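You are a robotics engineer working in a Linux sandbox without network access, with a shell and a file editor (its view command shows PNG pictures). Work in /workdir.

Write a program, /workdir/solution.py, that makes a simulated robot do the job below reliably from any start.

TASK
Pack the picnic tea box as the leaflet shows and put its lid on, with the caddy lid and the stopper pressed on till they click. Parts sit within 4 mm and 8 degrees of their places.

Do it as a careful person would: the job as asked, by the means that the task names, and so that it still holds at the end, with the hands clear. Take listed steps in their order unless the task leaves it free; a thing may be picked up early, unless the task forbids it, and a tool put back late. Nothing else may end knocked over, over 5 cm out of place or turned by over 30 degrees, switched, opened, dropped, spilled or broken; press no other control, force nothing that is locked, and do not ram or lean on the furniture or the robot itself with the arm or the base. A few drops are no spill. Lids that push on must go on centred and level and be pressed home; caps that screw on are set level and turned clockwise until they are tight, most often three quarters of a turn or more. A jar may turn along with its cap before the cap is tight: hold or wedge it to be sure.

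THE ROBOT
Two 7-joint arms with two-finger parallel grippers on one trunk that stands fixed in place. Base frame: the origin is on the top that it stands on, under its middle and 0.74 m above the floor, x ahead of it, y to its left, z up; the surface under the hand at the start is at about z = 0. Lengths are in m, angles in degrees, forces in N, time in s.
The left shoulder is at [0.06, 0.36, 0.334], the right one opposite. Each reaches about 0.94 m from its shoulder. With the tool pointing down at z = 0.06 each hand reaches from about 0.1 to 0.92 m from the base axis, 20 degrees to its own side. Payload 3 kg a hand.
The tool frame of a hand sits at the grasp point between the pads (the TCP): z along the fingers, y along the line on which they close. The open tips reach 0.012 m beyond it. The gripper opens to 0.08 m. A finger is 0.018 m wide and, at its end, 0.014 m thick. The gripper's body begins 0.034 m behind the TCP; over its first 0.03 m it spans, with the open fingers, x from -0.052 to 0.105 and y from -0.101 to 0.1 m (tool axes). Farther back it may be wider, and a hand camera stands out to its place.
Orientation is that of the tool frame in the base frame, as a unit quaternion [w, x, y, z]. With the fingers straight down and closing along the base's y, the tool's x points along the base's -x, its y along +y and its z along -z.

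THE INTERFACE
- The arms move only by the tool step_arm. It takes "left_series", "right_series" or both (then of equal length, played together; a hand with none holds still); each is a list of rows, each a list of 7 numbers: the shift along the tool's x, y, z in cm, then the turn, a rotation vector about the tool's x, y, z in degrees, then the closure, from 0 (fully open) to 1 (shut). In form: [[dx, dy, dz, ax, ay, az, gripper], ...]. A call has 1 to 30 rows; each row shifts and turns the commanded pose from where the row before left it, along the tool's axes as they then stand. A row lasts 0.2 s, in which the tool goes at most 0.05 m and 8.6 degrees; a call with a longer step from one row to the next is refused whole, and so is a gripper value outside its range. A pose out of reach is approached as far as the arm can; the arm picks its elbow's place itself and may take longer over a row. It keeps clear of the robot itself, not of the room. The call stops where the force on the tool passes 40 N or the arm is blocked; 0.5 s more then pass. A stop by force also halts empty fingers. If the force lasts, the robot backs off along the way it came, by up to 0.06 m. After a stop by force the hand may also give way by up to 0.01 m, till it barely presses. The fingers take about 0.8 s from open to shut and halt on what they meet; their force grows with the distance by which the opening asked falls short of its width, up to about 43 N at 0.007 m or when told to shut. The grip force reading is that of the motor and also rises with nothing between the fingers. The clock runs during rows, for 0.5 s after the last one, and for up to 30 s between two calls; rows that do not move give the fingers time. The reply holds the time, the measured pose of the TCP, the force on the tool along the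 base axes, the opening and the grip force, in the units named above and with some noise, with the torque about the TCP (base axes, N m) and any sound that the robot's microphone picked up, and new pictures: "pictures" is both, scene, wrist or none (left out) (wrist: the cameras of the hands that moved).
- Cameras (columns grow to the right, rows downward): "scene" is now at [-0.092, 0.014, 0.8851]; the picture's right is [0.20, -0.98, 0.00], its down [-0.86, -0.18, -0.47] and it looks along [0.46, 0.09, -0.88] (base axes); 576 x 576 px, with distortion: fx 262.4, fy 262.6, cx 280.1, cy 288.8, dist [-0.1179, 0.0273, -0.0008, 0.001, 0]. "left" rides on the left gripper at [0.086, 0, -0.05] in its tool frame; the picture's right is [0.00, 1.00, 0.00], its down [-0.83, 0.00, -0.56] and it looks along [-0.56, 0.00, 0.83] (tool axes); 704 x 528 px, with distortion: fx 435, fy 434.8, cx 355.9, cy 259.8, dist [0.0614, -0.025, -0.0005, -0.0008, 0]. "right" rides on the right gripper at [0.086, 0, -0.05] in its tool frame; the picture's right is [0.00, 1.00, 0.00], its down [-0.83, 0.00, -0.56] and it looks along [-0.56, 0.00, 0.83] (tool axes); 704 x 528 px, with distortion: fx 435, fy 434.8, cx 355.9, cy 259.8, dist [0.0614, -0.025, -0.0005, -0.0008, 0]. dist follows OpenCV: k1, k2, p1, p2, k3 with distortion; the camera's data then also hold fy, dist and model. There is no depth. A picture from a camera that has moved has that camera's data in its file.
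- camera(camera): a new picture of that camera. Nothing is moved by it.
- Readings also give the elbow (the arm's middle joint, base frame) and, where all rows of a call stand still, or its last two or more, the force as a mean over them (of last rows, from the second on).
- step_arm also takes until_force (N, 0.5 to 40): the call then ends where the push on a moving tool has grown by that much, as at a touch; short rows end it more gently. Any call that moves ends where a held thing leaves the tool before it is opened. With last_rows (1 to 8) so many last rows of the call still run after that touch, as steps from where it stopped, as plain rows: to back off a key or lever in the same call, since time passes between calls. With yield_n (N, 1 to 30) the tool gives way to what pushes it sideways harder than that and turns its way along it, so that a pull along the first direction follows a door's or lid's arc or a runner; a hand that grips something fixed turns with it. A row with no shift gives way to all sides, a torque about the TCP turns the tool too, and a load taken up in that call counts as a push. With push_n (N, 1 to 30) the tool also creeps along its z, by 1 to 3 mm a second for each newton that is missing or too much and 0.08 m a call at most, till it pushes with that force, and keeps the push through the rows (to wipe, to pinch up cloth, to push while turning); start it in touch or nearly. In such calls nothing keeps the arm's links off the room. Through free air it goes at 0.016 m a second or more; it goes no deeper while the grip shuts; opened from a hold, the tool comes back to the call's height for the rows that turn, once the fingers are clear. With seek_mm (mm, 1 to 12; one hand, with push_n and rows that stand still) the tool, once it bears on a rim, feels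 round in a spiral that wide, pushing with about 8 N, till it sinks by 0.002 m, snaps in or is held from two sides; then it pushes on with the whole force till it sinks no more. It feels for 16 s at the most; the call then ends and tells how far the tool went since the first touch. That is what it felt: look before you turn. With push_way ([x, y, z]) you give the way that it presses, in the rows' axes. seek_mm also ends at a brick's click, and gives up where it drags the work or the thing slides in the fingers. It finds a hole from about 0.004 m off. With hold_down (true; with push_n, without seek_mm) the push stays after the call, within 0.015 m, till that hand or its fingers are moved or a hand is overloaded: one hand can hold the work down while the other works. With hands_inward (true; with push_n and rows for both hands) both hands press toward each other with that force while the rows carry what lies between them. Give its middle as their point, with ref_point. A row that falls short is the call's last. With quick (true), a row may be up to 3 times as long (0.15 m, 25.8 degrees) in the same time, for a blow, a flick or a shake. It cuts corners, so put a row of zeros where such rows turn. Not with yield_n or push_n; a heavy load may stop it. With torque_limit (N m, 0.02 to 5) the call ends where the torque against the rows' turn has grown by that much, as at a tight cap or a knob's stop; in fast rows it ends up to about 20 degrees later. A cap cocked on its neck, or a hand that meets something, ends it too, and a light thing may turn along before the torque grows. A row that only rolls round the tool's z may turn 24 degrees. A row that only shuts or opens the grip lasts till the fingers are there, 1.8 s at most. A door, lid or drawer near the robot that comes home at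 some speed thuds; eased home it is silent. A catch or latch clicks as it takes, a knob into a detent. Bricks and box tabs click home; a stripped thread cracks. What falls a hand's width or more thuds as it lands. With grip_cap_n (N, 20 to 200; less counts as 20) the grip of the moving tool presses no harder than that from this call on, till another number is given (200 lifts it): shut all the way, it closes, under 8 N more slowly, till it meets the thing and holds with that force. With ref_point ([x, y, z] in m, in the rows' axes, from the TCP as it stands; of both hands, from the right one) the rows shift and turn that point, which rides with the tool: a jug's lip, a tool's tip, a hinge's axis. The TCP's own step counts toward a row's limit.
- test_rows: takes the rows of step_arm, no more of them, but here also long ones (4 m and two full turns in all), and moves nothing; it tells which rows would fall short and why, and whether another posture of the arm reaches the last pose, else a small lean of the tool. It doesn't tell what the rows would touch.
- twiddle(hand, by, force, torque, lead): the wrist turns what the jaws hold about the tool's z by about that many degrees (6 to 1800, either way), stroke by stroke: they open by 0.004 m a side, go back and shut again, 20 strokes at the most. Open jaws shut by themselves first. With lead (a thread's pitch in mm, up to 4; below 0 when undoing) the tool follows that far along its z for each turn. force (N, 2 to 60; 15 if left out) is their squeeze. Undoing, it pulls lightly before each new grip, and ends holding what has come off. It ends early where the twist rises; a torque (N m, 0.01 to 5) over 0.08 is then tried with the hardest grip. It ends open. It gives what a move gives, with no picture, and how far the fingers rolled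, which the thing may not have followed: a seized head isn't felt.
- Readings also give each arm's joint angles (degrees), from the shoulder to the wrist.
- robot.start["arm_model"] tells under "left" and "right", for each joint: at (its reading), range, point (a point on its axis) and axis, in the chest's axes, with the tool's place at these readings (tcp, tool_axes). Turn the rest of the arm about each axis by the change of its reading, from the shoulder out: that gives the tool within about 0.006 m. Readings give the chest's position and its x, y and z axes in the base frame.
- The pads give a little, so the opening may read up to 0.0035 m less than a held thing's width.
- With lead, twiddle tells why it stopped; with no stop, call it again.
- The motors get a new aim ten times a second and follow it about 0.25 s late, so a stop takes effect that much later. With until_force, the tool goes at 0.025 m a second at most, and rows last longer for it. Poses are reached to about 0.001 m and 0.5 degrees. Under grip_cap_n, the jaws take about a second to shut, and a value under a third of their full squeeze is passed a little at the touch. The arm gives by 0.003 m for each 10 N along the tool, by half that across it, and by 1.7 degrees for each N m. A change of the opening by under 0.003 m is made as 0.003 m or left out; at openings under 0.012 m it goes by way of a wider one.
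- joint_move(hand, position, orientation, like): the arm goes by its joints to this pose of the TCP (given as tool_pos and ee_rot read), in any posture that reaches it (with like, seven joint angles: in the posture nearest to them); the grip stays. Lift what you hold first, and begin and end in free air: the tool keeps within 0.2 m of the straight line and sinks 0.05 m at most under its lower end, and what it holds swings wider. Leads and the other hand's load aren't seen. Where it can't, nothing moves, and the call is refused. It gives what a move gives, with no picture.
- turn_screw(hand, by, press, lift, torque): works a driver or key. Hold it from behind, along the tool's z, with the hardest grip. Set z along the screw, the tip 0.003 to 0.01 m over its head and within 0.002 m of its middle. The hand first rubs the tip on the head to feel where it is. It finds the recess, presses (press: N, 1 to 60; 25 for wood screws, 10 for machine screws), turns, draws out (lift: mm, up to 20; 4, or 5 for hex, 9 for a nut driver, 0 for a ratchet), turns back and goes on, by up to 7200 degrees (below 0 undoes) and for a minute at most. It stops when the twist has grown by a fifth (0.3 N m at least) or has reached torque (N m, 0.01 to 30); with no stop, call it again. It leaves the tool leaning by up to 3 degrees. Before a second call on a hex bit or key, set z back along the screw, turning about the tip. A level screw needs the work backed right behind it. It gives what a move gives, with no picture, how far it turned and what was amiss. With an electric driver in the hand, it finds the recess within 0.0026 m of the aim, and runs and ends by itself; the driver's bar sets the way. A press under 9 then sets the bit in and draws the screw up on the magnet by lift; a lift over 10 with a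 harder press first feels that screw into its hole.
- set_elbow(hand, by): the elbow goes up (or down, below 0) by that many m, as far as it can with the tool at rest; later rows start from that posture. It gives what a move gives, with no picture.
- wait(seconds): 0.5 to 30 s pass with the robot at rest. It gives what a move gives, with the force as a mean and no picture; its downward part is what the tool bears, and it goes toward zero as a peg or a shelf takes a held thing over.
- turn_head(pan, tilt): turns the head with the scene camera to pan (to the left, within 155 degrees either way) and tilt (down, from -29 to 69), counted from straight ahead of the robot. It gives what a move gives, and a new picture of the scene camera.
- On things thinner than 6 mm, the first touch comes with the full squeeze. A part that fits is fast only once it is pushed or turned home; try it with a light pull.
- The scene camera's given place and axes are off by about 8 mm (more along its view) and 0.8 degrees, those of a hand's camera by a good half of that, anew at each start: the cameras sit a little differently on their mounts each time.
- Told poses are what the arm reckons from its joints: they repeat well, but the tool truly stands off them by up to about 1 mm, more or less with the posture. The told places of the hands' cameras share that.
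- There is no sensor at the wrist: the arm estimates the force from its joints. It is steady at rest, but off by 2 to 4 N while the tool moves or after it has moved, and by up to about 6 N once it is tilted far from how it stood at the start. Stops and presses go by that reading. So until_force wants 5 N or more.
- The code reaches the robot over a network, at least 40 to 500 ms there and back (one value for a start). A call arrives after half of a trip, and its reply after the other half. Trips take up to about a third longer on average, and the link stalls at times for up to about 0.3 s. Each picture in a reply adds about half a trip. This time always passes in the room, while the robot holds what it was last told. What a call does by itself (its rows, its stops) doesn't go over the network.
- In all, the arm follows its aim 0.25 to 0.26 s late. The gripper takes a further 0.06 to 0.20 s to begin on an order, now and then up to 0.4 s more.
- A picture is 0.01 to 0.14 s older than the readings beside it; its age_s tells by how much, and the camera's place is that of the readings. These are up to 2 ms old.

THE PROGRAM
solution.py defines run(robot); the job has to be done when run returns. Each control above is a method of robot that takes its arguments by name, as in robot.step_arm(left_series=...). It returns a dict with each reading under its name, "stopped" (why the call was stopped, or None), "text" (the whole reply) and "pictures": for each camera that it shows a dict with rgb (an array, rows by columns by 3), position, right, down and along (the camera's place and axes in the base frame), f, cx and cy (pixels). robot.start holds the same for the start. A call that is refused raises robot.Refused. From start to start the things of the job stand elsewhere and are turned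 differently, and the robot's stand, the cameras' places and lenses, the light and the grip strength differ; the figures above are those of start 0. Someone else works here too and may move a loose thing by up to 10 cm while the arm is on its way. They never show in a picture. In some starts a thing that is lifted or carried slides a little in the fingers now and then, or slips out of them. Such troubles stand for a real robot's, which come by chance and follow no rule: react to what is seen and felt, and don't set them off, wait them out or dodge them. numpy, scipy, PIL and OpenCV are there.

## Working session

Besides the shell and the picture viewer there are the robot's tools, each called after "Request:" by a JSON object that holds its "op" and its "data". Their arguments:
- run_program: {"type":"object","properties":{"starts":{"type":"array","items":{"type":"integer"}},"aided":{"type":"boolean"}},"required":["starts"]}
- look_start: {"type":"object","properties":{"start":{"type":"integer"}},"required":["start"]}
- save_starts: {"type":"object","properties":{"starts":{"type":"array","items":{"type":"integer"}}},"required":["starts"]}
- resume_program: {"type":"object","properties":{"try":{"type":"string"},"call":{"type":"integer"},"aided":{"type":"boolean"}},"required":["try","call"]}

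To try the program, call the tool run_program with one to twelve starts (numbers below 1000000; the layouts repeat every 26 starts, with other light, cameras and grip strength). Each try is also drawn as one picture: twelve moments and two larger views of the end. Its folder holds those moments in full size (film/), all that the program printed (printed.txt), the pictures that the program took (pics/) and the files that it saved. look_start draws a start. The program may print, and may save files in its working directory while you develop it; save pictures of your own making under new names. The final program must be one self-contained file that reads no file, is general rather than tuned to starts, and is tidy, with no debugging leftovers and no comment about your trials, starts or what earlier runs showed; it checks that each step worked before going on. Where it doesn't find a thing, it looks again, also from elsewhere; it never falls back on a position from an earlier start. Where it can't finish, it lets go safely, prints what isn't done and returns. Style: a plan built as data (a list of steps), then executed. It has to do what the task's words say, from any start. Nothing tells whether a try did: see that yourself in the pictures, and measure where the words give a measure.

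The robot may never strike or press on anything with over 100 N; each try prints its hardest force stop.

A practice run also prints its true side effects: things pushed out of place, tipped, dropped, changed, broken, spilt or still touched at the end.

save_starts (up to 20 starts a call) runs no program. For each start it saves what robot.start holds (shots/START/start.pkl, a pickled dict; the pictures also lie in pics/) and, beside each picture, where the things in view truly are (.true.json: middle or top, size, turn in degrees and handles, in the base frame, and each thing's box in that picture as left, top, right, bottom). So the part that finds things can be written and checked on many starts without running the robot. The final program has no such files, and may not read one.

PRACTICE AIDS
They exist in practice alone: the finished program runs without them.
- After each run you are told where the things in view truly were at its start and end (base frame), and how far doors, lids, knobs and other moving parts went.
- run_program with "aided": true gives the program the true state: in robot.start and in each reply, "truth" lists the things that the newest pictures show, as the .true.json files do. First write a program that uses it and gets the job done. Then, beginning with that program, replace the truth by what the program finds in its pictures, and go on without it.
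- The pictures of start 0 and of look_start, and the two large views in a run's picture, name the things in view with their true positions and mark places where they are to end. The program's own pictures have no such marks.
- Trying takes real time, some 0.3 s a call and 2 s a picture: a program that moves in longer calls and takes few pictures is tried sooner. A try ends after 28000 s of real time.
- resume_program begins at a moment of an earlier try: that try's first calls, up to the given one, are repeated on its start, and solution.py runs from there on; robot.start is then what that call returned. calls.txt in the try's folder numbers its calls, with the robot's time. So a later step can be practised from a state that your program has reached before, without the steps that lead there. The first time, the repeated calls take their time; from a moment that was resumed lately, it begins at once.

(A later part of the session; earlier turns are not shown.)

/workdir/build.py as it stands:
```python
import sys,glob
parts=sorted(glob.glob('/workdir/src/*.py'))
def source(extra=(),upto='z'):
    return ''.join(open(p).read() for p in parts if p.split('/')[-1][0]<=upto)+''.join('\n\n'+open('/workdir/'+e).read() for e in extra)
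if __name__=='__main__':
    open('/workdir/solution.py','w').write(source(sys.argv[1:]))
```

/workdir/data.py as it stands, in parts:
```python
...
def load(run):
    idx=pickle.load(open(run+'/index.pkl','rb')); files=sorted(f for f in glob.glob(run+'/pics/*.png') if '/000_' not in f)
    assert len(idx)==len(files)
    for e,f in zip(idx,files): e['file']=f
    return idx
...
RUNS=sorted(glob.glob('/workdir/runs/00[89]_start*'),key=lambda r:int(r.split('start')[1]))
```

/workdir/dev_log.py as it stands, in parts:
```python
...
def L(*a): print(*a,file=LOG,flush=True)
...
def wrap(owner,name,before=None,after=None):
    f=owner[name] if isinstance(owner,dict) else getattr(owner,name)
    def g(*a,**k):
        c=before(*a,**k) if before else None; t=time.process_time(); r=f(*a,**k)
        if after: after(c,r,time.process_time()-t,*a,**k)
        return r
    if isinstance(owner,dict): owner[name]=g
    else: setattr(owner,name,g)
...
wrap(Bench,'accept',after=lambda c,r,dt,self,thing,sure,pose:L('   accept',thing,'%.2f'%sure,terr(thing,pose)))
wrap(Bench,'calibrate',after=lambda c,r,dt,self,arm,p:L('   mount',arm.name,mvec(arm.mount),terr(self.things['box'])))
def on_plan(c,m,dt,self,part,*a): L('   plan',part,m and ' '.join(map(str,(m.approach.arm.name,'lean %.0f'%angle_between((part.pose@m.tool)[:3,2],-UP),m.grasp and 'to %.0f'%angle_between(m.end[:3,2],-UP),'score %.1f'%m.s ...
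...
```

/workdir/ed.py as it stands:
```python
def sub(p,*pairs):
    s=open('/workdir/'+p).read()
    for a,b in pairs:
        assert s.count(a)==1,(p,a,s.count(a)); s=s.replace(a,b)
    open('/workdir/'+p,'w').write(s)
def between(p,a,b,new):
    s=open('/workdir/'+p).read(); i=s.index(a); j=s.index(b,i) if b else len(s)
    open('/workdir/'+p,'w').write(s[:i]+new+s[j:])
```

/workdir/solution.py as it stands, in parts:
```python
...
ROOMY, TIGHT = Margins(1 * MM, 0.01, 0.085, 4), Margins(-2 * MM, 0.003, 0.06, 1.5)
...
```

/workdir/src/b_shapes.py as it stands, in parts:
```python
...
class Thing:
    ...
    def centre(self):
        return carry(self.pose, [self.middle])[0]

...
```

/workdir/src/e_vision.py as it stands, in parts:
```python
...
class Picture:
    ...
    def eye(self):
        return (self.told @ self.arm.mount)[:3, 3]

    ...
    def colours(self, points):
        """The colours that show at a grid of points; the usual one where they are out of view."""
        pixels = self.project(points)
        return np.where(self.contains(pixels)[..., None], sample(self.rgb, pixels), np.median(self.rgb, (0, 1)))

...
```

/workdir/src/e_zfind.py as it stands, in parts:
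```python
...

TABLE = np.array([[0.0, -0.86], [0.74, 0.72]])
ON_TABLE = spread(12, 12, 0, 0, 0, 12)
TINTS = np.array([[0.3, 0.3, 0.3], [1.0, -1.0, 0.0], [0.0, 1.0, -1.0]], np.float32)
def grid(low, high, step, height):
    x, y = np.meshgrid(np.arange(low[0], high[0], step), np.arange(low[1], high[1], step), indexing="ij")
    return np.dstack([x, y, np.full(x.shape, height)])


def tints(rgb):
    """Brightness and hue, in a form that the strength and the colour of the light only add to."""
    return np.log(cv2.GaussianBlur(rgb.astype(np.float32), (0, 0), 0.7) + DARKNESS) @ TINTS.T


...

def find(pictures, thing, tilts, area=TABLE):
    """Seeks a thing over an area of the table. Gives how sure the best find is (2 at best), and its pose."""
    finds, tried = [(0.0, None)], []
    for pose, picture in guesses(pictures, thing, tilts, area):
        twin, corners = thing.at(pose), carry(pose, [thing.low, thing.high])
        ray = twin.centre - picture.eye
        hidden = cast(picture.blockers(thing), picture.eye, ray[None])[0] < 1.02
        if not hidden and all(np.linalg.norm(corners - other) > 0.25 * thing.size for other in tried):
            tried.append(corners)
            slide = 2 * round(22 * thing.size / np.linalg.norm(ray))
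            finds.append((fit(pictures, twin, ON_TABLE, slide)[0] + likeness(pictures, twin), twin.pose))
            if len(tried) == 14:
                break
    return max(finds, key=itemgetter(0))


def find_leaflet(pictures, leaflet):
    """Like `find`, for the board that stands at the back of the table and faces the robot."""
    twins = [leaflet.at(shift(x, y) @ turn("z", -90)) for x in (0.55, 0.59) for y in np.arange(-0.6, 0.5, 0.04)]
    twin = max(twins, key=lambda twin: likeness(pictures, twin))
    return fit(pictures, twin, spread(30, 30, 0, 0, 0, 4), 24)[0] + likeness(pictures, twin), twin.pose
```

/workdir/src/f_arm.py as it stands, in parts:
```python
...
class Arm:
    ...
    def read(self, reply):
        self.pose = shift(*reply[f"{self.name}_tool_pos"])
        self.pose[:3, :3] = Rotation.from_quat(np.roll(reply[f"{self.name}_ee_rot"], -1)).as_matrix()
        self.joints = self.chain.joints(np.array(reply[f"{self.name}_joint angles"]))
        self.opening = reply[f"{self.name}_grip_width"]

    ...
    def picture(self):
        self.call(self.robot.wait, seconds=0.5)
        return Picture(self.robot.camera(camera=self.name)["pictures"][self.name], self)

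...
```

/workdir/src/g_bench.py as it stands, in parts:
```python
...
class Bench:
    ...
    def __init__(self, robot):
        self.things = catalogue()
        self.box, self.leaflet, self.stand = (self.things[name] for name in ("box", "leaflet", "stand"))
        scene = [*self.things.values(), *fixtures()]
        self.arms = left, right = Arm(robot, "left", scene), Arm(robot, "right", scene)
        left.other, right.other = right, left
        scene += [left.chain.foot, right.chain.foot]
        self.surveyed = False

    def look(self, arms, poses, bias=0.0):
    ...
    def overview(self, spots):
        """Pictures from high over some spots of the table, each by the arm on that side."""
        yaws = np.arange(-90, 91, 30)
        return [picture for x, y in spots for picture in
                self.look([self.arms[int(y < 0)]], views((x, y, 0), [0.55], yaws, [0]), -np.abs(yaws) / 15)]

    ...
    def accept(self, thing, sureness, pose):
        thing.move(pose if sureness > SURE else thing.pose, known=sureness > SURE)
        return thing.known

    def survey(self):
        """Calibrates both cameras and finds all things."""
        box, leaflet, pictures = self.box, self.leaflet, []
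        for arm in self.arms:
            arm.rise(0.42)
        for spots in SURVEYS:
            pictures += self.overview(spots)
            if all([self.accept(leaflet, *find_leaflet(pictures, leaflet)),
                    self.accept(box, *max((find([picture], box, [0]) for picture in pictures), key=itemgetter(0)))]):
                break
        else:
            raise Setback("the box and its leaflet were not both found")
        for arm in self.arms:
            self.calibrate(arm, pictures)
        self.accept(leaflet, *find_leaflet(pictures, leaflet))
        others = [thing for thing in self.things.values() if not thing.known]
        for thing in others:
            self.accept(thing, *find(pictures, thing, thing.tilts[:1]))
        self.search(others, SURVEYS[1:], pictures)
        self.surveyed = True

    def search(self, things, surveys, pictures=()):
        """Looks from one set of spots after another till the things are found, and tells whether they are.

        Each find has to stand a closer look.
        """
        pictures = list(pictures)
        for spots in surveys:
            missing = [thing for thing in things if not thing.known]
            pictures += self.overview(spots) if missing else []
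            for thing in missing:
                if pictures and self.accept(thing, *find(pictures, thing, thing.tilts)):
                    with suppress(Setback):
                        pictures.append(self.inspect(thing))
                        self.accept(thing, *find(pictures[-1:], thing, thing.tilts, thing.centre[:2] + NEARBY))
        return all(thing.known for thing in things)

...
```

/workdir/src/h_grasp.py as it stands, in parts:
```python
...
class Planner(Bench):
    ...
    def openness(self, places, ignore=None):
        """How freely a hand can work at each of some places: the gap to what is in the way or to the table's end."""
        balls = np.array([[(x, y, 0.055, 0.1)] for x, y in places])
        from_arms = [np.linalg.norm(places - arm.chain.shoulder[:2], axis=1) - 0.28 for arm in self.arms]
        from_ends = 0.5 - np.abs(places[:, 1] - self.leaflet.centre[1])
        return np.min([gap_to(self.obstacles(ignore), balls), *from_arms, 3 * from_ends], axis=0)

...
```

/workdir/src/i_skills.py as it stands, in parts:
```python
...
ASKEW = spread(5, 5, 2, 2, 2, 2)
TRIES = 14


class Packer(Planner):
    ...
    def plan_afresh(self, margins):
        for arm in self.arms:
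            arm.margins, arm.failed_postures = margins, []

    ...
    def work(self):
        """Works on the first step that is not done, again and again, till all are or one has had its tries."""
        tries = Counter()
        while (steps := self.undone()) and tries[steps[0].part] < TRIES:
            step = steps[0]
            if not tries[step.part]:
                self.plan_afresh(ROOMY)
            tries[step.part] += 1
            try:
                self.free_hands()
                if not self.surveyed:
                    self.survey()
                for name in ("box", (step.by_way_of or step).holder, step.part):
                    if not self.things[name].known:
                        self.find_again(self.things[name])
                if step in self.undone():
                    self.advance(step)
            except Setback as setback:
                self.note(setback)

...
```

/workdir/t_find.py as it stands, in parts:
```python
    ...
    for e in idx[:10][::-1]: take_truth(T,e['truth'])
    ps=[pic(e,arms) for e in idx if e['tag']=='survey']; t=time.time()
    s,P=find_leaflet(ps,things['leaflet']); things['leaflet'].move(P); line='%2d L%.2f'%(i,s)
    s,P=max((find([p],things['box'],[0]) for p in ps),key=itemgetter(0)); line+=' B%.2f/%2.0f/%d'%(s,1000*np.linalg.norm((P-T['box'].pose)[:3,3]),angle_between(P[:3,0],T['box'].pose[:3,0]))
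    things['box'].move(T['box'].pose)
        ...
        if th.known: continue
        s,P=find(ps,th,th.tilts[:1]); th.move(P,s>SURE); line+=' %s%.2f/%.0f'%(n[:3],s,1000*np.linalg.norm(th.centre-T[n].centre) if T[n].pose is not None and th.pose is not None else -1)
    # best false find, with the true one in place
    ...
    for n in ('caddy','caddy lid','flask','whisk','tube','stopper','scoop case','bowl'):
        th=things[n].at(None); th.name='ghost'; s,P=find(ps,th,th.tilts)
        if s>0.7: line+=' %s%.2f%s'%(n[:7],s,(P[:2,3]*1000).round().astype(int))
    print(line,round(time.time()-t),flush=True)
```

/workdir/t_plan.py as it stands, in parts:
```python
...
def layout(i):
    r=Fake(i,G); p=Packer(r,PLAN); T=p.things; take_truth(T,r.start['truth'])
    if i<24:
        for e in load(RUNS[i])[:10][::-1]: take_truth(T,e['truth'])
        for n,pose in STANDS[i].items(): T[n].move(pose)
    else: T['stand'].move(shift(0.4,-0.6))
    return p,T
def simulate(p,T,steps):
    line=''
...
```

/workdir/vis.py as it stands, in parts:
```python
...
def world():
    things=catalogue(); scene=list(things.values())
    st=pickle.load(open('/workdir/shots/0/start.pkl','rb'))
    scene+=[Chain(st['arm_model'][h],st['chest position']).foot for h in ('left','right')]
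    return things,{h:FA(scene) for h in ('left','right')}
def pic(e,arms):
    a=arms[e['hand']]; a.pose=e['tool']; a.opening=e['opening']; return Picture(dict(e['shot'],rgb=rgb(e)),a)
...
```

View /workdir/tmp/a.png

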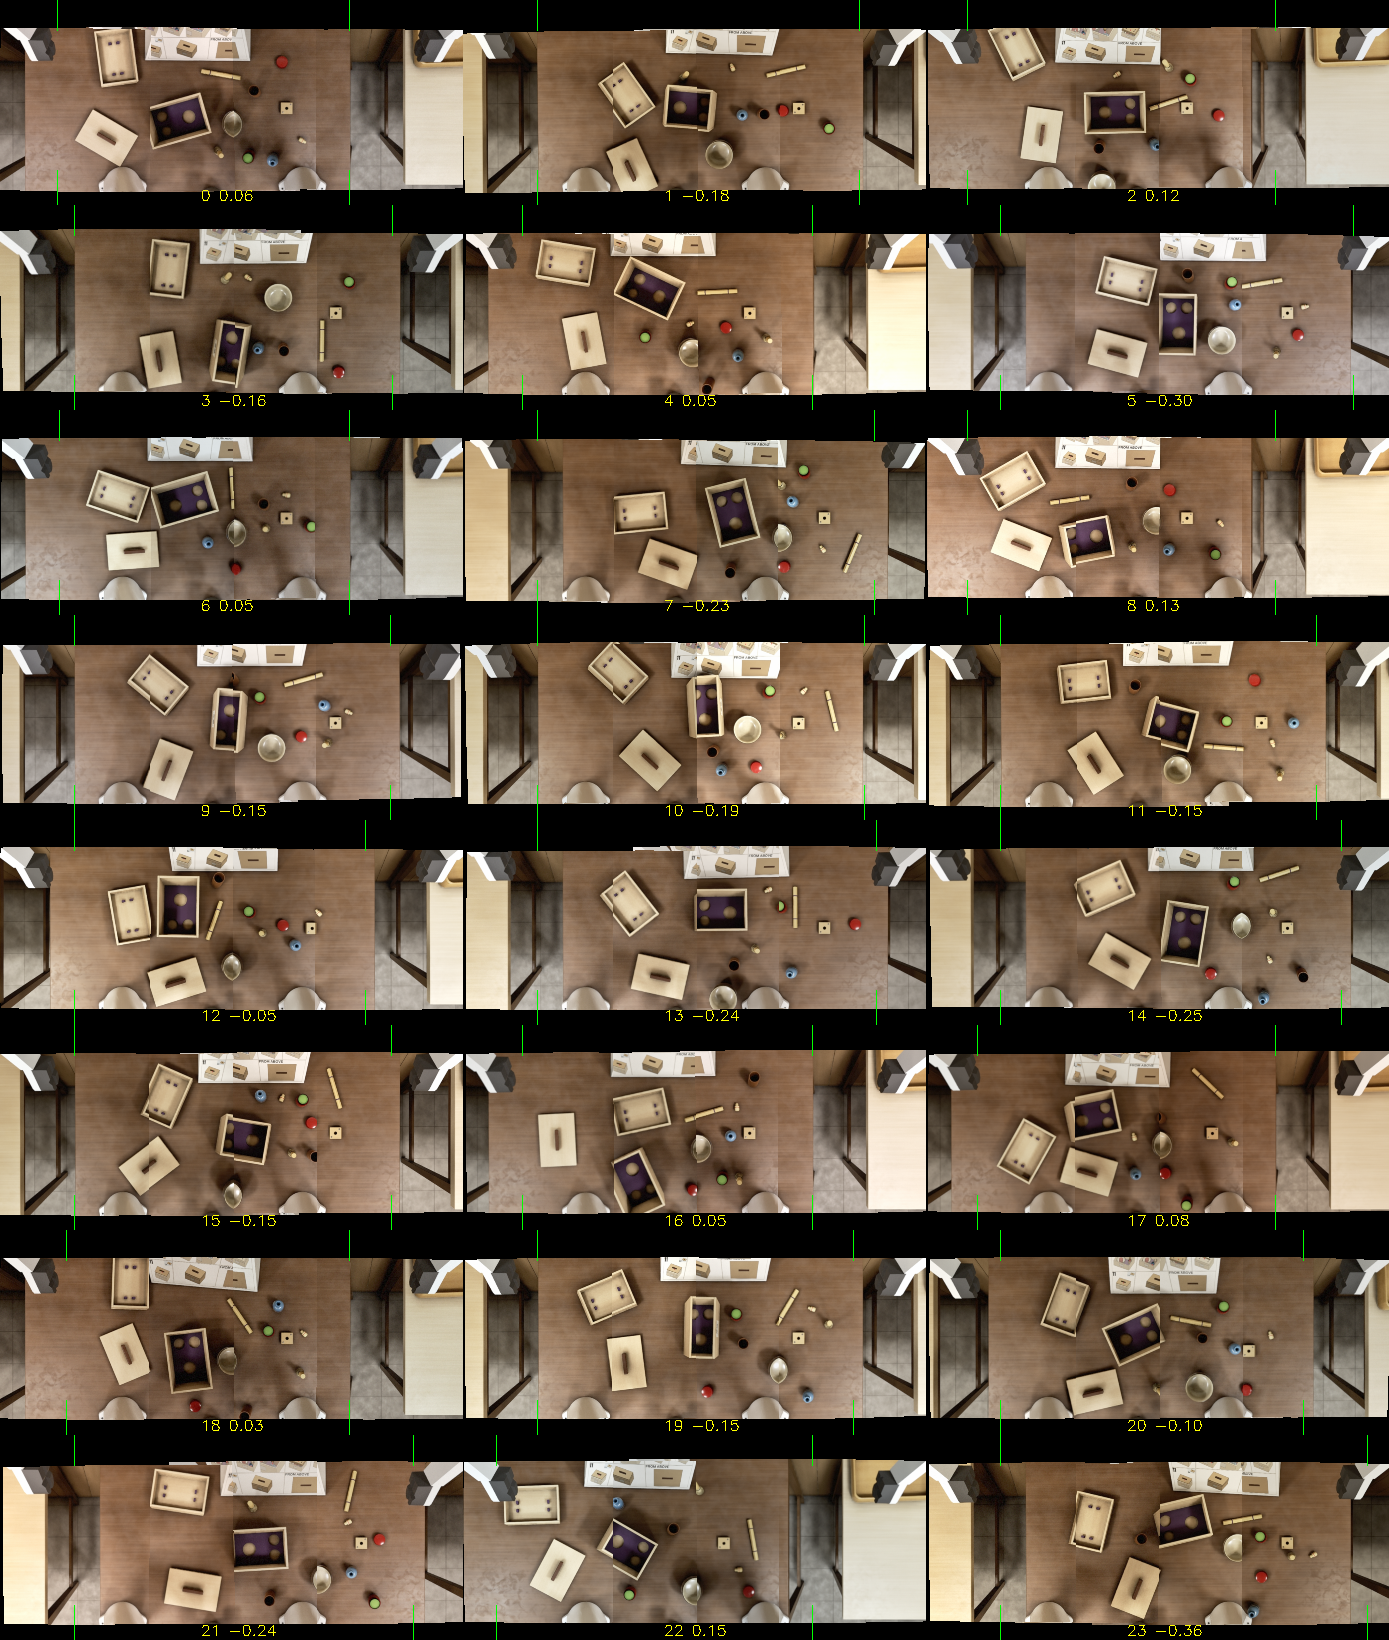

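```bash
cd /workdir && cat > e1.py <<'EOF'
from ed import *
sub('src/e_zfind.py',
('TABLE = np.array([[0.0, -0.86], [0.74, 0.72]])\n','TABLE = np.array([[0.0, -0.65], [0.74, 0.65]])\n'),
('def find(pictures, thing, tilts, area=TABLE):','def find(pictures, thing, tilts, area):'),
('def find_leaflet(pictures, leaflet):','''def find_table(pictures):
    """The corners of the table's top: at both its ends, its red-brown gives way to the grey of the floor."""
    def redness(y):
        nearest = min(pictures, key=lambda picture: abs(picture.eye[1] - y))
        return np.median(tints(nearest.colours(grid((0.15, y - 0.02), (0.45, y + 0.02), 0.005, 0.0)))[..., 1:])

    return max((TABLE + [0, y] for y in np.arange(-0.3, 0.3, 0.01)),
               key=lambda table: redness(table[0, 1] + 0.02) - redness(table[0, 1] - 0.02)
               + redness(table[1, 1] - 0.02) - redness(table[1, 1] + 0.02))


def find_leaflet(pictures, leaflet):'''))
EOF
python e1.py; cat > t_tmp.py <<'EOF'
from vis import *
ST=pickle.load(open('tmp/stands.pkl','rb'))
for i in range(24):
    r=RUNS[i]; idx=load(r); things,arms=world()
    ps=[pic(e,arms) for e in idx if e['tag']=='survey']
    T=find_table(ps); print(i,T[:,1].mean().round(2),(T[0,1]-ST[i]['stand'][1,3]).round(2),end=' | ')
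EOF
OMP_NUM_THREADS=1 python t_tmp.py
```

```text
0 0.1 -0.26 | 1 -0.1 -0.25 | 2 0.21 -0.25 | 3 -0.1 -0.25 | 4 0.1 -0.25 | 5 -0.21 -0.26 | 6 0.1 -0.26 | 7 -0.2 -0.25 | 8 0.2 -0.25 | 9 -0.11 -0.27 | 10 -0.1 -0.25 | 11 -0.1 -0.25 | 12 0.0 -0.26 | 13 -0.2 -0.25 | 14 -0.2 -0.25 | 15 -0.1 -0.25 | 16 0.11 -0.25 | 17 0.11 -0.24 | 18 0.1 -0.25 | 19 -0.1 -0.26 | 20 -0.05 -0.25 | 21 -0.2 -0.25 | 22 0.2 -0.25 | 23 -0.2 -0.26 | 
```

```bash
cd /workdir && cat > e1.py <<'EOF'
from ed import *
sub('src/e_zfind.py',('TABLE = np.array([[0.0, -0.65], [0.74, 0.65]])\n','TABLE_DEPTH, TABLE_LENGTH = 0.74, 1.3\n'))
between('src/e_zfind.py','def find_table(pictures):','def find_leaflet','''def find_table(pictures):
    """Two corners of the area where things may stand. At both its ends, the red-brown table gives way to the floor."""
    def redness(y):
        nearest = min(pictures, key=lambda picture: abs(picture.eye[1] - y))
        return np.median(tints(nearest.colours(grid((0.15, y - 0.02), (0.45, y + 0.02), 0.005, 0.0)))[..., 1:])

    def contrast(ends):
        return sum(redness(end - outward) - redness(end + outward) for end, outward in zip(ends, (-0.02, 0.02)))

    right, left = max(((y, y + TABLE_LENGTH) for y in np.arange(-0.95, -0.35, 0.01)), key=contrast)
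    return np.array([[0.0, right + 0.03], [TABLE_DEPTH, left - 0.03]])


''')
sub('src/g_bench.py',
('        self.surveyed = False\n','        self.table, self.surveyed = None, False\n'),
('''            pictures += self.overview(spots)
            if all([self.accept(leaflet, *find_leaflet(pictures, leaflet)),
                    self.accept(box, *max((find([picture], box, [0]) for picture in pictures), key=itemgetter(0)))]):
                break
''','''            pictures += self.overview(spots)
            if pictures:
                self.table = find_table(pictures)
                self.accept(leaflet, *find_leaflet(pictures, leaflet))
                self.accept(box, *max((find([picture], box, [0], self.table) for picture in pictures), key=itemgetter(0)))
            if leaflet.known and box.known:
                break
'''),
('find(pictures, thing, thing.tilts[:1]))','find(pictures, thing, thing.tilts[:1], self.table))'),
('self.accept(thing, *find(pictures, thing, thing.tilts)):','self.accept(thing, *find(pictures, thing, thing.tilts, self.table)):'))
sub('src/h_grasp.py',('from_ends = 0.5 - np.abs(places[:, 1] - self.leaflet.centre[1])','from_ends = np.minimum(places[:, 1] - self.table[0, 1], self.table[1, 1] - places[:, 1]) - 0.1'))
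sub('t_plan.py',("    return p,T\n","    y=T['stand'].centre[1]; p.table=np.array([[0,y-0.22],[0.74,y+1.02]])\n    return p,T\n"))
s=open('t_find.py').read()
s=s.replace("t=time.time()\n","t=time.time(); A=find_table(ps)\n").replace("things['box'],[0])","things['box'],[0],A)").replace("th.tilts[:1])","th.tilts[:1],A)").replace("s,P=find(ps,th,th.tilts)","s,P=find(ps,th,th.tilts,A)")
s=s.replace("if s>0.7: line+=","if s>0.8 and np.linalg.norm((P-things[n].pose)[:2,3])>0.03: line+=")
open('t_find.py','w').write(s)
EOF
python e1.py; (OMP_NUM_THREADS=1 nohup python t_find.py 0 2 > tmp/fa.txt 2>&1 &  OMP_NUM_THREADS=1 nohup python t_find.py 1 2 > tmp/fb.txt 2>&1 &) ; sleep 1; echo started
```

```text
started
```

```bash
cd /workdir && cat > e1.py <<'EOF'
from ed import *
sub('src/i_skills.py',('''            if not tries[step.part]:
                self.plan_afresh(ROOMY)
''','''            if tries[step.part] in MARGINS_FROM_TRY:
                self.plan_afresh(MARGINS_FROM_TRY[tries[step.part]])
'''),('TRIES = 14\n','TRIES = 14\nMARGINS_FROM_TRY = {0: ROOMY, 5: TIGHT}\n'))
sub('dev_log.py',("wrap(Bench,'calibrate'","wrap(Bench,'survey',after=lambda c,r,dt,self:L('   table',self.table[:,1]*100))\nwrap(Bench,'calibrate'"))
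EOF
python e1.py; python build.py dev_truth.py dev_log.py; python - <<'EOF'
import ast,builtins
src=open('/workdir/solution.py').read(); t=ast.parse(src)
defs=set(dir(builtins))
for n in ast.walk(t):
    if isinstance(n,(ast.FunctionDef,ast.ClassDef)): defs.add(n.name)
    elif isinstance(n,ast.Name) and isinstance(n.ctx,ast.Store): defs.add(n.id)
    elif isinstance(n,ast.arg): defs.add(n.arg)
    elif isinstance(n,ast.alias): defs.add((n.asname or n.name).split('.')[0])
    elif isinstance(n,ast.ExceptHandler) and n.name: defs.add(n.name)
print({n.id for n in ast.walk(t) if isinstance(n,ast.Name) and n.id not in defs})
attrs={n.attr for n in ast.walk(t) if isinstance(n,ast.Attribute) and isinstance(n.ctx,ast.Store)}|defs
print(sorted({n.attr for n in ast.walk(t) if isinstance(n,ast.Attribute) and isinstance(n.value,ast.Name) and n.value.id in('self','arm','move','part','step','holder','thing','approach','picture','grasp') and n.attr not in attrs}))
EOF
mkdir -p bak/v15 && cp src/* dev_log.py bak/v15/
```

```text
set()
[]
```

Request:
{"op": "run_program", "data": {"starts": [1,2,14,15,16,17,18,19,20,21,22,23], "aided": true}}

```text
start 1: the program ran to its end; ended at 1260 s after 442 calls; force stops 0; side effects: none; picture: runs/015_start1/film.png
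truly, at the start (base frame, m): picnic tea box middle [0.365, -0.058, 0.046], turned -95.0 degrees; picnic tea bowl middle [0.197, -0.183, 0.029], turned -77.0 degrees; red tea caddy middle [0.29, -0.611, 0.022], turned 149.0 degrees; brown whisk tube middle [0.344, -0.345, 0.029], turned 96.0 degrees; picnic whisk middle [0.485, -0.031, 0.037], turned 177.0 degrees; blue sweet flask middle [0.34, -0.266, 0.028], turned 137.0 degrees; inner tea tray middle [0.417, 0.194, 0.019], turned 35.0 degrees; tea scoop case middle [0.513, -0.441, 0.008], turned -77.0 degrees; tea box lid middle [0.13, 0.177, 0.017], turned 24.0 degrees; red caddy lid middle [0.356, -0.431, 0.009], turned -2.0 degrees; straw stopper middle [0.526, -0.227, 0.009], turned -41.0 degrees; tea box leaflet middle [0.678, -0.177, 0.133], turned -92.0 degrees
truly, at the end (base frame, m): picnic tea box middle [0.364, -0.058, 0.046], turned -95.0 degrees; picnic tea bowl middle [0.366, -0.018, 0.036], turned 57.0 degrees; red tea caddy middle [0.351, 0.454, 0.022], turned 23.0 degrees; brown whisk tube middle [0.344, -0.345, 0.029], turned 96.0 degrees; picnic whisk middle [0.485, -0.031, 0.037], turned 177.0 degrees; blue sweet flask middle [0.34, -0.266, 0.028], turned 137.0 degrees; inner tea tray middle [0.417, 0.194, 0.019], turned 35.0 degrees; tea scoop case middle [0.513, -0.441, 0.008], turned -77.0 degrees; tea box lid middle [0.13, 0.177, 0.017], turned 24.0 degrees; red caddy lid middle [0.356, -0.431, 0.009], turned -2.0 degrees
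the caddy slipped out of the fingers
the caddy slipped out of the fingers
the caddy cannot be put down as it is held
the caddy cannot be put down as it is held
the caddy is not where it was
the caddy cannot be put down as it is held
the caddy cannot be put down as it is held
the caddy cannot be put down as it is held
the caddy cannot be put down as it is held
the caddy cannot be put down as it is held
the caddy cannot be put down as it is held
the caddy cannot be put down as it is held
the caddy cannot be put down as it is held
not done: putting the caddy in its place
not done: putting the caddy lid in its place
not done: putting the tube in its place
not done: putting the whisk in its place
not done: putting the flask in its place
not done: putting the stopper in its place
not done: putting the tray in its place
not done: putting the scoop case in its place
not done: putting the lid in its place

start 2: the program ran to its end; ended at 850 s after 406 calls; force stops 0; side effects: none; picture: runs/015_start2/film.png
truly, at the start (base frame, m): picnic tea box middle [0.349, 0.092, 0.046], turned -89.0 degrees; picnic tea bowl middle [0.08, 0.14, 0.029], turned 176.0 degrees; red tea caddy middle [0.474, -0.209, 0.022], turned 102.0 degrees; brown whisk tube middle [0.219, 0.151, 0.029], turned 123.0 degrees; picnic whisk middle [0.525, -0.124, 0.037], turned 94.0 degrees; blue sweet flask middle [0.225, -0.061, 0.028], turned 171.0 degrees; inner tea tray middle [0.595, 0.483, 0.019], turned 26.0 degrees; tea scoop case middle [0.386, -0.119, 0.008], turned 108.0 degrees; tea box lid middle [0.261, 0.388, 0.017], turned -8.0 degrees; red caddy lid middle [0.336, -0.318, 0.009], turned 10.0 degrees; straw stopper middle [0.496, 0.086, 0.009], turned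 -156.0 degrees; tea box leaflet middle [0.638, 0.122, 0.133], turned -91.0 degrees
truly, at the end (base frame, m): picnic tea box middle [0.347, 0.092, 0.046], turned -90.0 degrees; inner tea tray middle [0.348, 0.093, 0.105], turned -90.0 degrees; tea scoop case middle [0.348, 0.092, 0.104], turned 90.0 degrees; tea box lid middle [0.262, 0.389, 0.017], turned -8.0 degrees
the stopper slipped out of the fingers
the right arm found no clear way
the left arm found no clear way
the left arm found no clear way
the left arm found no clear way
the left arm found no clear way
the left arm found no clear way
the left arm found no clear way
the left arm found no clear way
the left arm found no clear way
the lid cannot be put down as it is held
the lid cannot be put down as it is held
the lid cannot be put down as it is held
the lid cannot be put down as it is held
the lid cannot be put down as it is held
not done: putting the lid in its place

start 14: the program ran to its end; ended at 983 s after 338 calls; force stops 0; side effects: none; picture: runs/015_start14/film.png
truly, at the start (base frame, m): picnic tea box middle [0.347, -0.191, 0.046], turned -9.0 degrees; picnic tea bowl middle [0.373, -0.413, 0.029], turned -176.0 degrees; red tea caddy middle [0.538, -0.374, 0.022], turned -101.0 degrees; brown whisk tube middle [0.189, -0.65, 0.029], turned 130.0 degrees; picnic whisk middle [0.424, -0.541, 0.037], turned -159.0 degrees; blue sweet flask middle [0.101, -0.504, 0.028], turned -131.0 degrees; inner tea tray middle [0.514, 0.137, 0.019], turned -66.0 degrees; tea scoop case middle [0.579, -0.563, 0.008], turned 108.0 degrees; tea box lid middle [0.236, 0.074, 0.017], turned -120.0 degrees; red caddy lid middle [0.187, -0.289, 0.009], turned -19.0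 degrees; straw stopper middle [0.242, -0.524, 0.009], turned 108.0 degrees; tea box leaflet middle [0.689, -0.25, 0.133], turned -90.0 degrees
truly, at the end (base frame, m): picnic tea box middle [0.347, -0.191, 0.046], turned -9.0 degrees; picnic tea bowl middle [0.308, -0.184, 0.036], turned 69.0 degrees; red tea caddy middle [0.308, -0.185, 0.044], turned -67.0 degrees; picnic whisk middle [0.424, -0.541, 0.037], turned -159.0 degrees; blue sweet flask middle [0.101, -0.504, 0.028], turned -131.0 degrees; inner tea tray middle [0.514, 0.137, 0.019], turned -66.0 degrees; tea scoop case middle [0.579, -0.563, 0.008], turned 108.0 degrees; tea box lid middle [0.236, 0.074, 0.017], turned -120.0 degrees; red caddy lid middle [0.187, -0.289, 0.009], turned -19.0 degrees; straw stopper middle [0.242, -0.524, 0.009], turned 108.0 degrees
no hand can get at the caddy lid
no hand can get at the caddy lid
no hand can get at the caddy lid
no hand can get at the caddy lid
no hand can get at the caddy lid
no hand can get at the caddy lid
no hand can get at the caddy lid
no hand can get at the caddy lid
no hand can get at the caddy lid
no hand can get at the caddy lid
no hand can get at the caddy lid
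no hand can get at the caddy lid
no hand can get at the caddy lid
no hand can get at the caddy lid
not done: putting the caddy lid in its place
not done: putting the tube in its place
not done: putting the whisk in its place
not done: putting the flask in its place
not done: putting the stopper in its place
not done: putting the tray in its place
not done: putting the scoop case in its place
not done: putting the lid in its place

start 15: the program ran to its end; ended at 468 s after 192 calls; force stops 0; side effects: none; picture: runs/015_start15/film.png
truly, at the start (base frame, m): picnic tea box middle [0.344, -0.123, 0.046], turned 80.0 degrees; picnic tea bowl middle [0.141, -0.083, 0.029], turned -68.0 degrees; red tea caddy middle [0.49, -0.354, 0.022], turned -126.0 degrees; brown whisk tube middle [0.28, -0.396, 0.029], turned 146.0 degrees; picnic whisk middle [0.287, -0.316, 0.037], turned -85.0 degrees; blue sweet flask middle [0.507, -0.196, 0.028], turned -34.0 degrees; inner tea tray middle [0.504, 0.184, 0.019], turned 156.0 degrees; tea scoop case middle [0.54, -0.489, 0.008], turned -163.0 degrees; tea box lid middle [0.238, 0.254, 0.017], turned 127.0 degrees; red caddy lid middle [0.406, -0.394, 0.009], turned 33.0 degrees; straw stopper middle [0.504, -0.278, 0.009], turned -2.0 degrees; tea box leaflet middle [0.661, -0.155, 0.133], turned -90.0 degrees
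truly, at the end (base frame, m): picnic tea box middle [0.343, -0.123, 0.046], turned 80.0 degrees; picnic tea bowl middle [0.335, -0.162, 0.036], turned -35.0 degrees; red tea caddy middle [0.336, -0.162, 0.044], turned -91.0 degrees; brown whisk tube middle [0.281, -0.397, 0.029], turned 149.0 degrees; picnic whisk middle [0.287, -0.316, 0.037], turned -85.0 degrees; inner tea tray middle [0.504, 0.184, 0.019], turned 156.0 degrees; tea box lid middle [0.238, 0.254, 0.017], turned 127.0 degrees; red caddy lid middle [0.336, -0.162, 0.066], turned 23.0 degrees; tea box leaflet middle [0.661, -0.155, 0.133], turned -90.0 degrees
the left arm refused a move: it found no way there; nothing moved
the left arm found no clear way
the left arm found no clear way
the left arm found no clear way
the left arm refused a move: it found no way there; nothing moved
the left arm refused a move: it found no way there; nothing moved
the left arm found no clear way
the left arm found no clear way
the left arm found no clear way
the left arm refused a move: it found no way there; nothing moved
the left arm refused a move: it found no way there; nothing moved
the right arm refused a move: it found no way there; nothing moved
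the left arm refused a move: it found no way there; nothing moved
the right arm refused a move: it found no way there; nothing moved
not done: putting the tube in its place
not done: putting the whisk in its place
not done: putting the flask in its place
not done: putting the stopper in its place
not done: putting the tray in its place
not done: putting the scoop case in its place
not done: putting the lid in its place

start 16: the program ran to its end; ended at 726 s after 352 calls; force stops 0; side effects: none; picture: runs/015_start16/film.png
truly, at the start (base frame, m): picnic tea box middle [0.19, 0.153, 0.046], turned -155.0 degrees; picnic tea bowl middle [0.308, -0.104, 0.029], turned 106.0 degrees; red tea caddy middle [0.192, -0.19, 0.022], turned 94.0 degrees; brown whisk tube middle [0.566, -0.309, 0.029], turned -98.0 degrees; picnic whisk middle [0.193, -0.254, 0.037], turned 140.0 degrees; blue sweet flask middle [0.355, -0.222, 0.028], turned -22.0 degrees; inner tea tray middle [0.448, 0.137, 0.019], turned -78.0 degrees; tea scoop case middle [0.441, -0.114, 0.008], turned -74.0 degrees; tea box lid middle [0.342, 0.473, 0.017], turned 3.0 degrees; red caddy lid middle [0.146, -0.067, 0.009], turned 66.0 degrees; straw stopper middle [0.467, -0.246, 0.009], turned -66.0 degrees; tea box leaflet middle [0.689, 0.05, 0.133], turned -90.0 degrees
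truly, at the end (base frame, m): picnic tea box middle [0.19, 0.153, 0.046], turned -155.0 degrees; inner tea tray middle [0.191, 0.153, 0.105], turned -156.0 degrees; tea box lid middle [0.189, 0.153, 0.135], turned 24.0 degrees

start 17: the program ran to its end; ended at 814 s after 350 calls; force stops 0; side effects: none; picture: runs/015_start17/film.png
truly, at the start (base frame, m): picnic tea box middle [0.421, 0.184, 0.046], turned -78.0 degrees; picnic tea bowl middle [0.322, -0.096, 0.029], turned -97.0 degrees; red tea caddy middle [0.097, -0.197, 0.022], turned 40.0 degrees; brown whisk tube middle [0.424, -0.091, 0.029], turned 95.0 degrees; picnic whisk middle [0.33, -0.372, 0.037], turned 30.0 degrees; blue sweet flask middle [0.209, 0.015, 0.028], turned -124.0 degrees; inner tea tray middle [0.297, 0.447, 0.019], turned 151.0 degrees; tea scoop case middle [0.561, -0.278, 0.008], turned -134.0 degrees; tea box lid middle [0.213, 0.199, 0.017], turned 74.0 degrees; red caddy lid middle [0.209, -0.111, 0.009], turned 73.0 degrees; straw stopper middle [0.351, 0.018, 0.009], turned -47.0 degrees; tea box leaflet middle [0.649, 0.082, 0.133], turned -91.0 degrees
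truly, at the end (base frame, m): picnic tea box middle [0.421, 0.183, 0.046], turned -79.0 degrees; inner tea tray middle [0.42, 0.183, 0.105], turned 101.0 degrees; tea box lid middle [0.421, 0.183, 0.135], turned 101.0 degrees

start 18: the program ran to its end; ended at 1093 s after 499 calls; force stops 0; side effects: none; picture: runs/015_start18/film.png
truly, at the start (base frame, m): picnic tea box middle [0.288, 0.093, 0.046], turned 7.0 degrees; picnic tea bowl middle [0.282, -0.063, 0.029], turned -83.0 degrees; red tea caddy middle [0.391, -0.224, 0.022], turned -168.0 degrees; brown whisk tube middle [0.082, -0.141, 0.029], turned -147.0 degrees; picnic whisk middle [0.234, -0.346, 0.037], turned 34.0 degrees; blue sweet flask middle [0.489, -0.26, 0.028], turned 170.0 degrees; inner tea tray middle [0.581, 0.332, 0.019], turned -2.0 degrees; tea scoop case middle [0.452, -0.109, 0.008], turned -145.0 degrees; tea box lid middle [0.303, 0.347, 0.017], turned 23.0 degrees; red caddy lid middle [0.098, 0.068, 0.009], turned 1.0 degrees; straw stopper middle [0.385, -0.361, 0.009], turned 1.0 degrees; tea box leaflet middle [0.663, 0.023, 0.133], turned -95.0 degrees
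truly, at the end (base frame, m): picnic tea box middle [0.29, 0.091, 0.046], turned 6.0 degrees; inner tea tray middle [0.289, 0.091, 0.105], turned -174.0 degrees; tea scoop case middle [0.29, 0.091, 0.103], turned -174.0 degrees; tea box lid middle [0.288, 0.091, 0.135], turned 6.0 degrees
the left arm refused a move: it found no way there; nothing moved
the right arm refused a move: it found no way there; nothing moved
the right arm refused a move: it found no way there; nothing moved
the right arm refused a move: it found no way there; nothing moved
the right arm refused a move: it found no way there; nothing moved
the left arm refused a move: it found no way there; nothing moved
the left arm refused a move: it found no way there; nothing moved
the left arm refused a move: it found no way there; nothing moved
the right arm found no clear way
the right arm found no clear way
the right arm found no clear way
the lid is not where it was

start 19: the program ran to its end; ended at 253 s after 73 calls; force stops 0; side effects: none; picture: runs/015_start19/film.png
truly, at the start (base frame, m): picnic tea box middle [0.401, -0.104, 0.046], turned -1.0 degrees; picnic tea bowl middle [0.248, -0.413, 0.029], turned -133.0 degrees; red tea caddy middle [0.455, -0.243, 0.022], turned -57.0 degrees; brown whisk tube middle [0.345, -0.268, 0.029], turned 78.0 degrees; picnic whisk middle [0.418, -0.612, 0.037], turned 42.0 degrees; inner tea tray middle [0.52, 0.273, 0.019], turned -67.0 degrees; tea scoop case middle [0.486, -0.448, 0.008], turned -31.0 degrees; tea box lid middle [0.269, 0.197, 0.017], turned -173.0 degrees; red caddy lid middle [0.156, -0.129, 0.009], turned -105.0 degrees; straw stopper middle [0.481, -0.546, 0.009], turned 147.0 degrees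; tea box leaflet middle [0.689, -0.15, 0.133], turned -90.0 degrees
truly, at the end (base frame, m): picnic tea box middle [0.401, -0.104, 0.046], turned -1.0 degrees; picnic tea bowl middle [0.248, -0.413, 0.029], turned -133.0 degrees; red tea caddy middle [0.455, -0.243, 0.022], turned -57.0 degrees; brown whisk tube middle [0.345, -0.268, 0.029], turned 78.0 degrees; picnic whisk middle [0.418, -0.612, 0.037], turned 42.0 degrees; inner tea tray middle [0.52, 0.273, 0.019], turned -67.0 degrees; tea scoop case middle [0.486, -0.448, 0.008], turned -31.0 degrees; tea box lid middle [0.269, 0.197, 0.017], turned -173.0 degrees; red caddy lid middle [0.156, -0.129, 0.009], turned -105.0 degrees; straw stopper middle [0.481, -0.546, 0.009], turned 147.0 degrees
the left arm found no clear way
the left arm refused a move: it found no way there; nothing moved
the left arm found no clear way
the left arm found no clear way
the left arm found no clear way
the left arm found no clear way
the left arm found no clear way
the left arm refused a move: it found no way there; nothing moved
the left arm found no clear way
the left arm found no clear way
the left arm found no clear way
the left arm found no clear way
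the left arm refused a move: it found no way there; nothing moved
the left arm refused a move: it found no way there; nothing moved
not done: putting the bowl in its place
not done: putting the caddy in its place
not done: putting the caddy lid in its place
not done: putting the tube in its place
not done: putting the whisk in its place
not done: putting the flask in its place
not done: putting the stopper in its place
not done: putting the tray in its place
not done: putting the scoop case in its place
not done: putting the lid in its place

start 20: the program ran to its end; ended at 764 s after 379 calls; force stops 0; side effects: none; picture: runs/015_start20/film.png
truly, at the start (base frame, m): picnic tea box middle [0.376, 0.014, 0.046], turned -66.0 degrees; picnic tea bowl middle [0.186, -0.245, 0.029], turned 34.0 degrees; red tea caddy middle [0.482, -0.335, 0.022], turned -89.0 degrees; brown whisk tube middle [0.363, -0.256, 0.029], turned 140.0 degrees; picnic whisk middle [0.171, -0.07, 0.037], turned -3.0 degrees; blue sweet flask middle [0.324, -0.381, 0.028], turned -170.0 degrees; inner tea tray middle [0.49, 0.292, 0.019], turned -20.0 degrees; tea scoop case middle [0.43, -0.211, 0.008], turned -101.0 degrees; tea box lid middle [0.154, 0.177, 0.017], turned -77.0 degrees; straw stopper middle [0.376, -0.529, 0.009], turned -58.0 degrees; tea box leaflet middle [0.639, -0.1, 0.133], turned -90.0 degrees
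truly, at the end (base frame, m): picnic tea box middle [0.373, 0.013, 0.046], turned -67.0 degrees; picnic tea bowl middle [0.358, 0.05, 0.036], turned -4.0 degrees; red tea caddy middle [0.358, 0.05, 0.044], turned -36.0 degrees; brown whisk tube middle [0.425, -0.028, 0.036], turned -93.0 degrees; picnic whisk middle [0.425, -0.029, 0.048], turned 35.0 degrees; blue sweet flask middle [0.37, -0.051, 0.035], turned -178.0 degrees; inner tea tray middle [0.374, 0.014, 0.105], turned -67.0 degrees; tea scoop case middle [0.374, 0.015, 0.103], turned -66.0 degrees; tea box lid middle [0.373, 0.015, 0.135], turned -67.0 degrees; red caddy lid middle [0.358, 0.05, 0.066], turned 130.0 degrees
the stopper did not click

start 21: the program ran to its end; ended at 247 s after 65 calls; force stops 0; side effects: none; picture: runs/015_start21/film.png
truly, at the start (base frame, m): picnic tea box middle [0.342, -0.189, 0.046], turned -86.0 degrees; picnic tea bowl middle [0.233, -0.436, 0.029], turned 118.0 degrees; brown whisk tube middle [0.157, -0.23, 0.029], turned 6.0 degrees; picnic whisk middle [0.503, -0.163, 0.037], turned -106.0 degrees; blue sweet flask middle [0.253, -0.557, 0.028], turned -14.0 degrees; inner tea tray middle [0.558, 0.129, 0.019], turned 82.0 degrees; tea scoop case middle [0.569, -0.552, 0.008], turned 168.0 degrees; tea box lid middle [0.183, 0.079, 0.017], turned -99.0 degrees; red caddy lid middle [0.379, -0.666, 0.009], turned 51.0 degrees; straw stopper middle [0.447, -0.542, 0.009], turned 49.0 degrees; tea box leaflet middle [0.65, -0.242, 0.133], turned -90.0 degrees
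truly, at the end (base frame, m): picnic tea box middle [0.342, -0.189, 0.046], turned -86.0 degrees; picnic tea bowl middle [0.233, -0.436, 0.029], turned 118.0 degrees; brown whisk tube middle [0.157, -0.23, 0.029], turned 6.0 degrees; picnic whisk middle [0.503, -0.163, 0.037], turned -106.0 degrees; inner tea tray middle [0.558, 0.129, 0.019], turned 82.0 degrees; tea scoop case middle [0.569, -0.552, 0.008], turned 168.0 degrees; tea box lid middle [0.183, 0.079, 0.017], turned -99.0 degrees; red caddy lid middle [0.379, -0.666, 0.009], turned 51.0 degrees; straw stopper middle [0.447, -0.542, 0.009], turned 49.0 degrees
the left arm found no clear way
the left arm found no clear way
the left arm found no clear way
the left arm found no clear way
the left arm found no clear way
the left arm found no clear way
the left arm found no clear way
the left arm refused a move: it found no way there; nothing moved
the left arm found no clear way
the left arm found no clear way
the left arm found no clear way
the left arm found no clear way
the left arm found no clear way
the left arm refused a move: it found no way there; nothing moved
not done: putting the bowl in its place
not done: putting the caddy in its place
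not done: putting the caddy lid in its place
not done: putting the tube in its place
not done: putting the whisk in its place
not done: putting the flask in its place
not done: putting the stopper in its place
not done: putting the tray in its place
not done: putting the scoop case in its place
not done: putting the lid in its place

start 22: the program ran to its end; ended at 760 s after 373 calls; force stops 0; side effects: none; picture: runs/015_start22/film.png
truly, at the start (base frame, m): picnic tea box middle [0.351, 0.194, 0.046], turned -120.0 degrees; picnic tea bowl middle [0.191, -0.067, 0.029], turned 15.0 degrees; red tea caddy middle [0.172, 0.177, 0.022], turned -166.0 degrees; brown whisk tube middle [0.417, 0.014, 0.029], turned -107.0 degrees; picnic whisk middle [0.572, -0.098, 0.037], turned 1.0 degrees; blue sweet flask middle [0.517, 0.224, 0.028], turned -18.0 degrees; inner tea tray middle [0.509, 0.567, 0.019], turned 92.0 degrees; tea scoop case middle [0.378, -0.308, 0.008], turned -170.0 degrees; tea box lid middle [0.259, 0.471, 0.017], turned 152.0 degrees; red caddy lid middle [0.176, -0.292, 0.009], turned -179.0 degrees; straw stopper middle [0.261, -0.252, 0.009], turned 174.0 degrees; tea box leaflet middle [0.68, 0.154, 0.133], turned -91.0 degrees
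truly, at the end (base frame, m): picnic tea box middle [0.35, 0.195, 0.046], turned -121.0 degrees; inner tea tray middle [0.35, 0.196, 0.105], turned -121.0 degrees; tea box lid middle [0.35, 0.197, 0.135], turned -121.0 degrees

start 23: the program ran to its end; ended at 572 s after 225 calls; force stops 0; side effects: none; picture: runs/015_start23/film.png
truly, at the start (base frame, m): picnic tea box middle [0.436, -0.175, 0.046], turned 103.0 degrees; picnic tea bowl middle [0.346, -0.382, 0.029], turned -79.0 degrees; red tea caddy middle [0.388, -0.493, 0.022], turned 60.0 degrees; brown whisk tube middle [0.38, -0.003, 0.029], turned 80.0 degrees; picnic whisk middle [0.314, -0.611, 0.037], turned 50.0 degrees; inner tea tray middle [0.446, 0.189, 0.019], turned -14.0 degrees; tea scoop case middle [0.457, -0.416, 0.008], turned 100.0 degrees; tea box lid middle [0.191, 0.01, 0.017], turned -22.0 degrees; tea box leaflet middle [0.658, -0.357, 0.133], turned -93.0 degrees
truly, at the end (base frame, m): picnic tea box middle [0.436, -0.175, 0.046], turned 103.0 degrees; picnic tea bowl middle [0.444, -0.214, 0.036], turned -84.0 degrees; red tea caddy middle [0.443, -0.214, 0.044], turned 104.0 degrees; brown whisk tube middle [0.393, -0.125, 0.036], turned 33.0 degrees; picnic whisk middle [0.393, -0.124, 0.048], turned 93.0 degrees; inner tea tray middle [0.446, 0.189, 0.019], turned -14.0 degrees; tea scoop case middle [0.457, -0.416, 0.008], turned 100.0 degrees; tea box lid middle [0.191, 0.01, 0.017], turned -22.0 degrees; red caddy lid middle [0.443, -0.214, 0.066], turned -11.0 degrees
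no hand can get at the flask
no hand can get at the flask
no hand can get at the flask
no hand can get at the flask
no hand can get at the flask
no hand can get at the flask
no hand can get at the flask
no hand can get at the flask
no hand can get at the flask
no hand can get at the flask
no hand can get at the flask
no hand can get at the flask
no hand can get at the flask
no hand can get at the flask
not done: putting the flask in its place
not done: putting the stopper in its place
not done: putting the tray in its place
not done: putting the scoop case in its place
not done: putting the lid in its place
```

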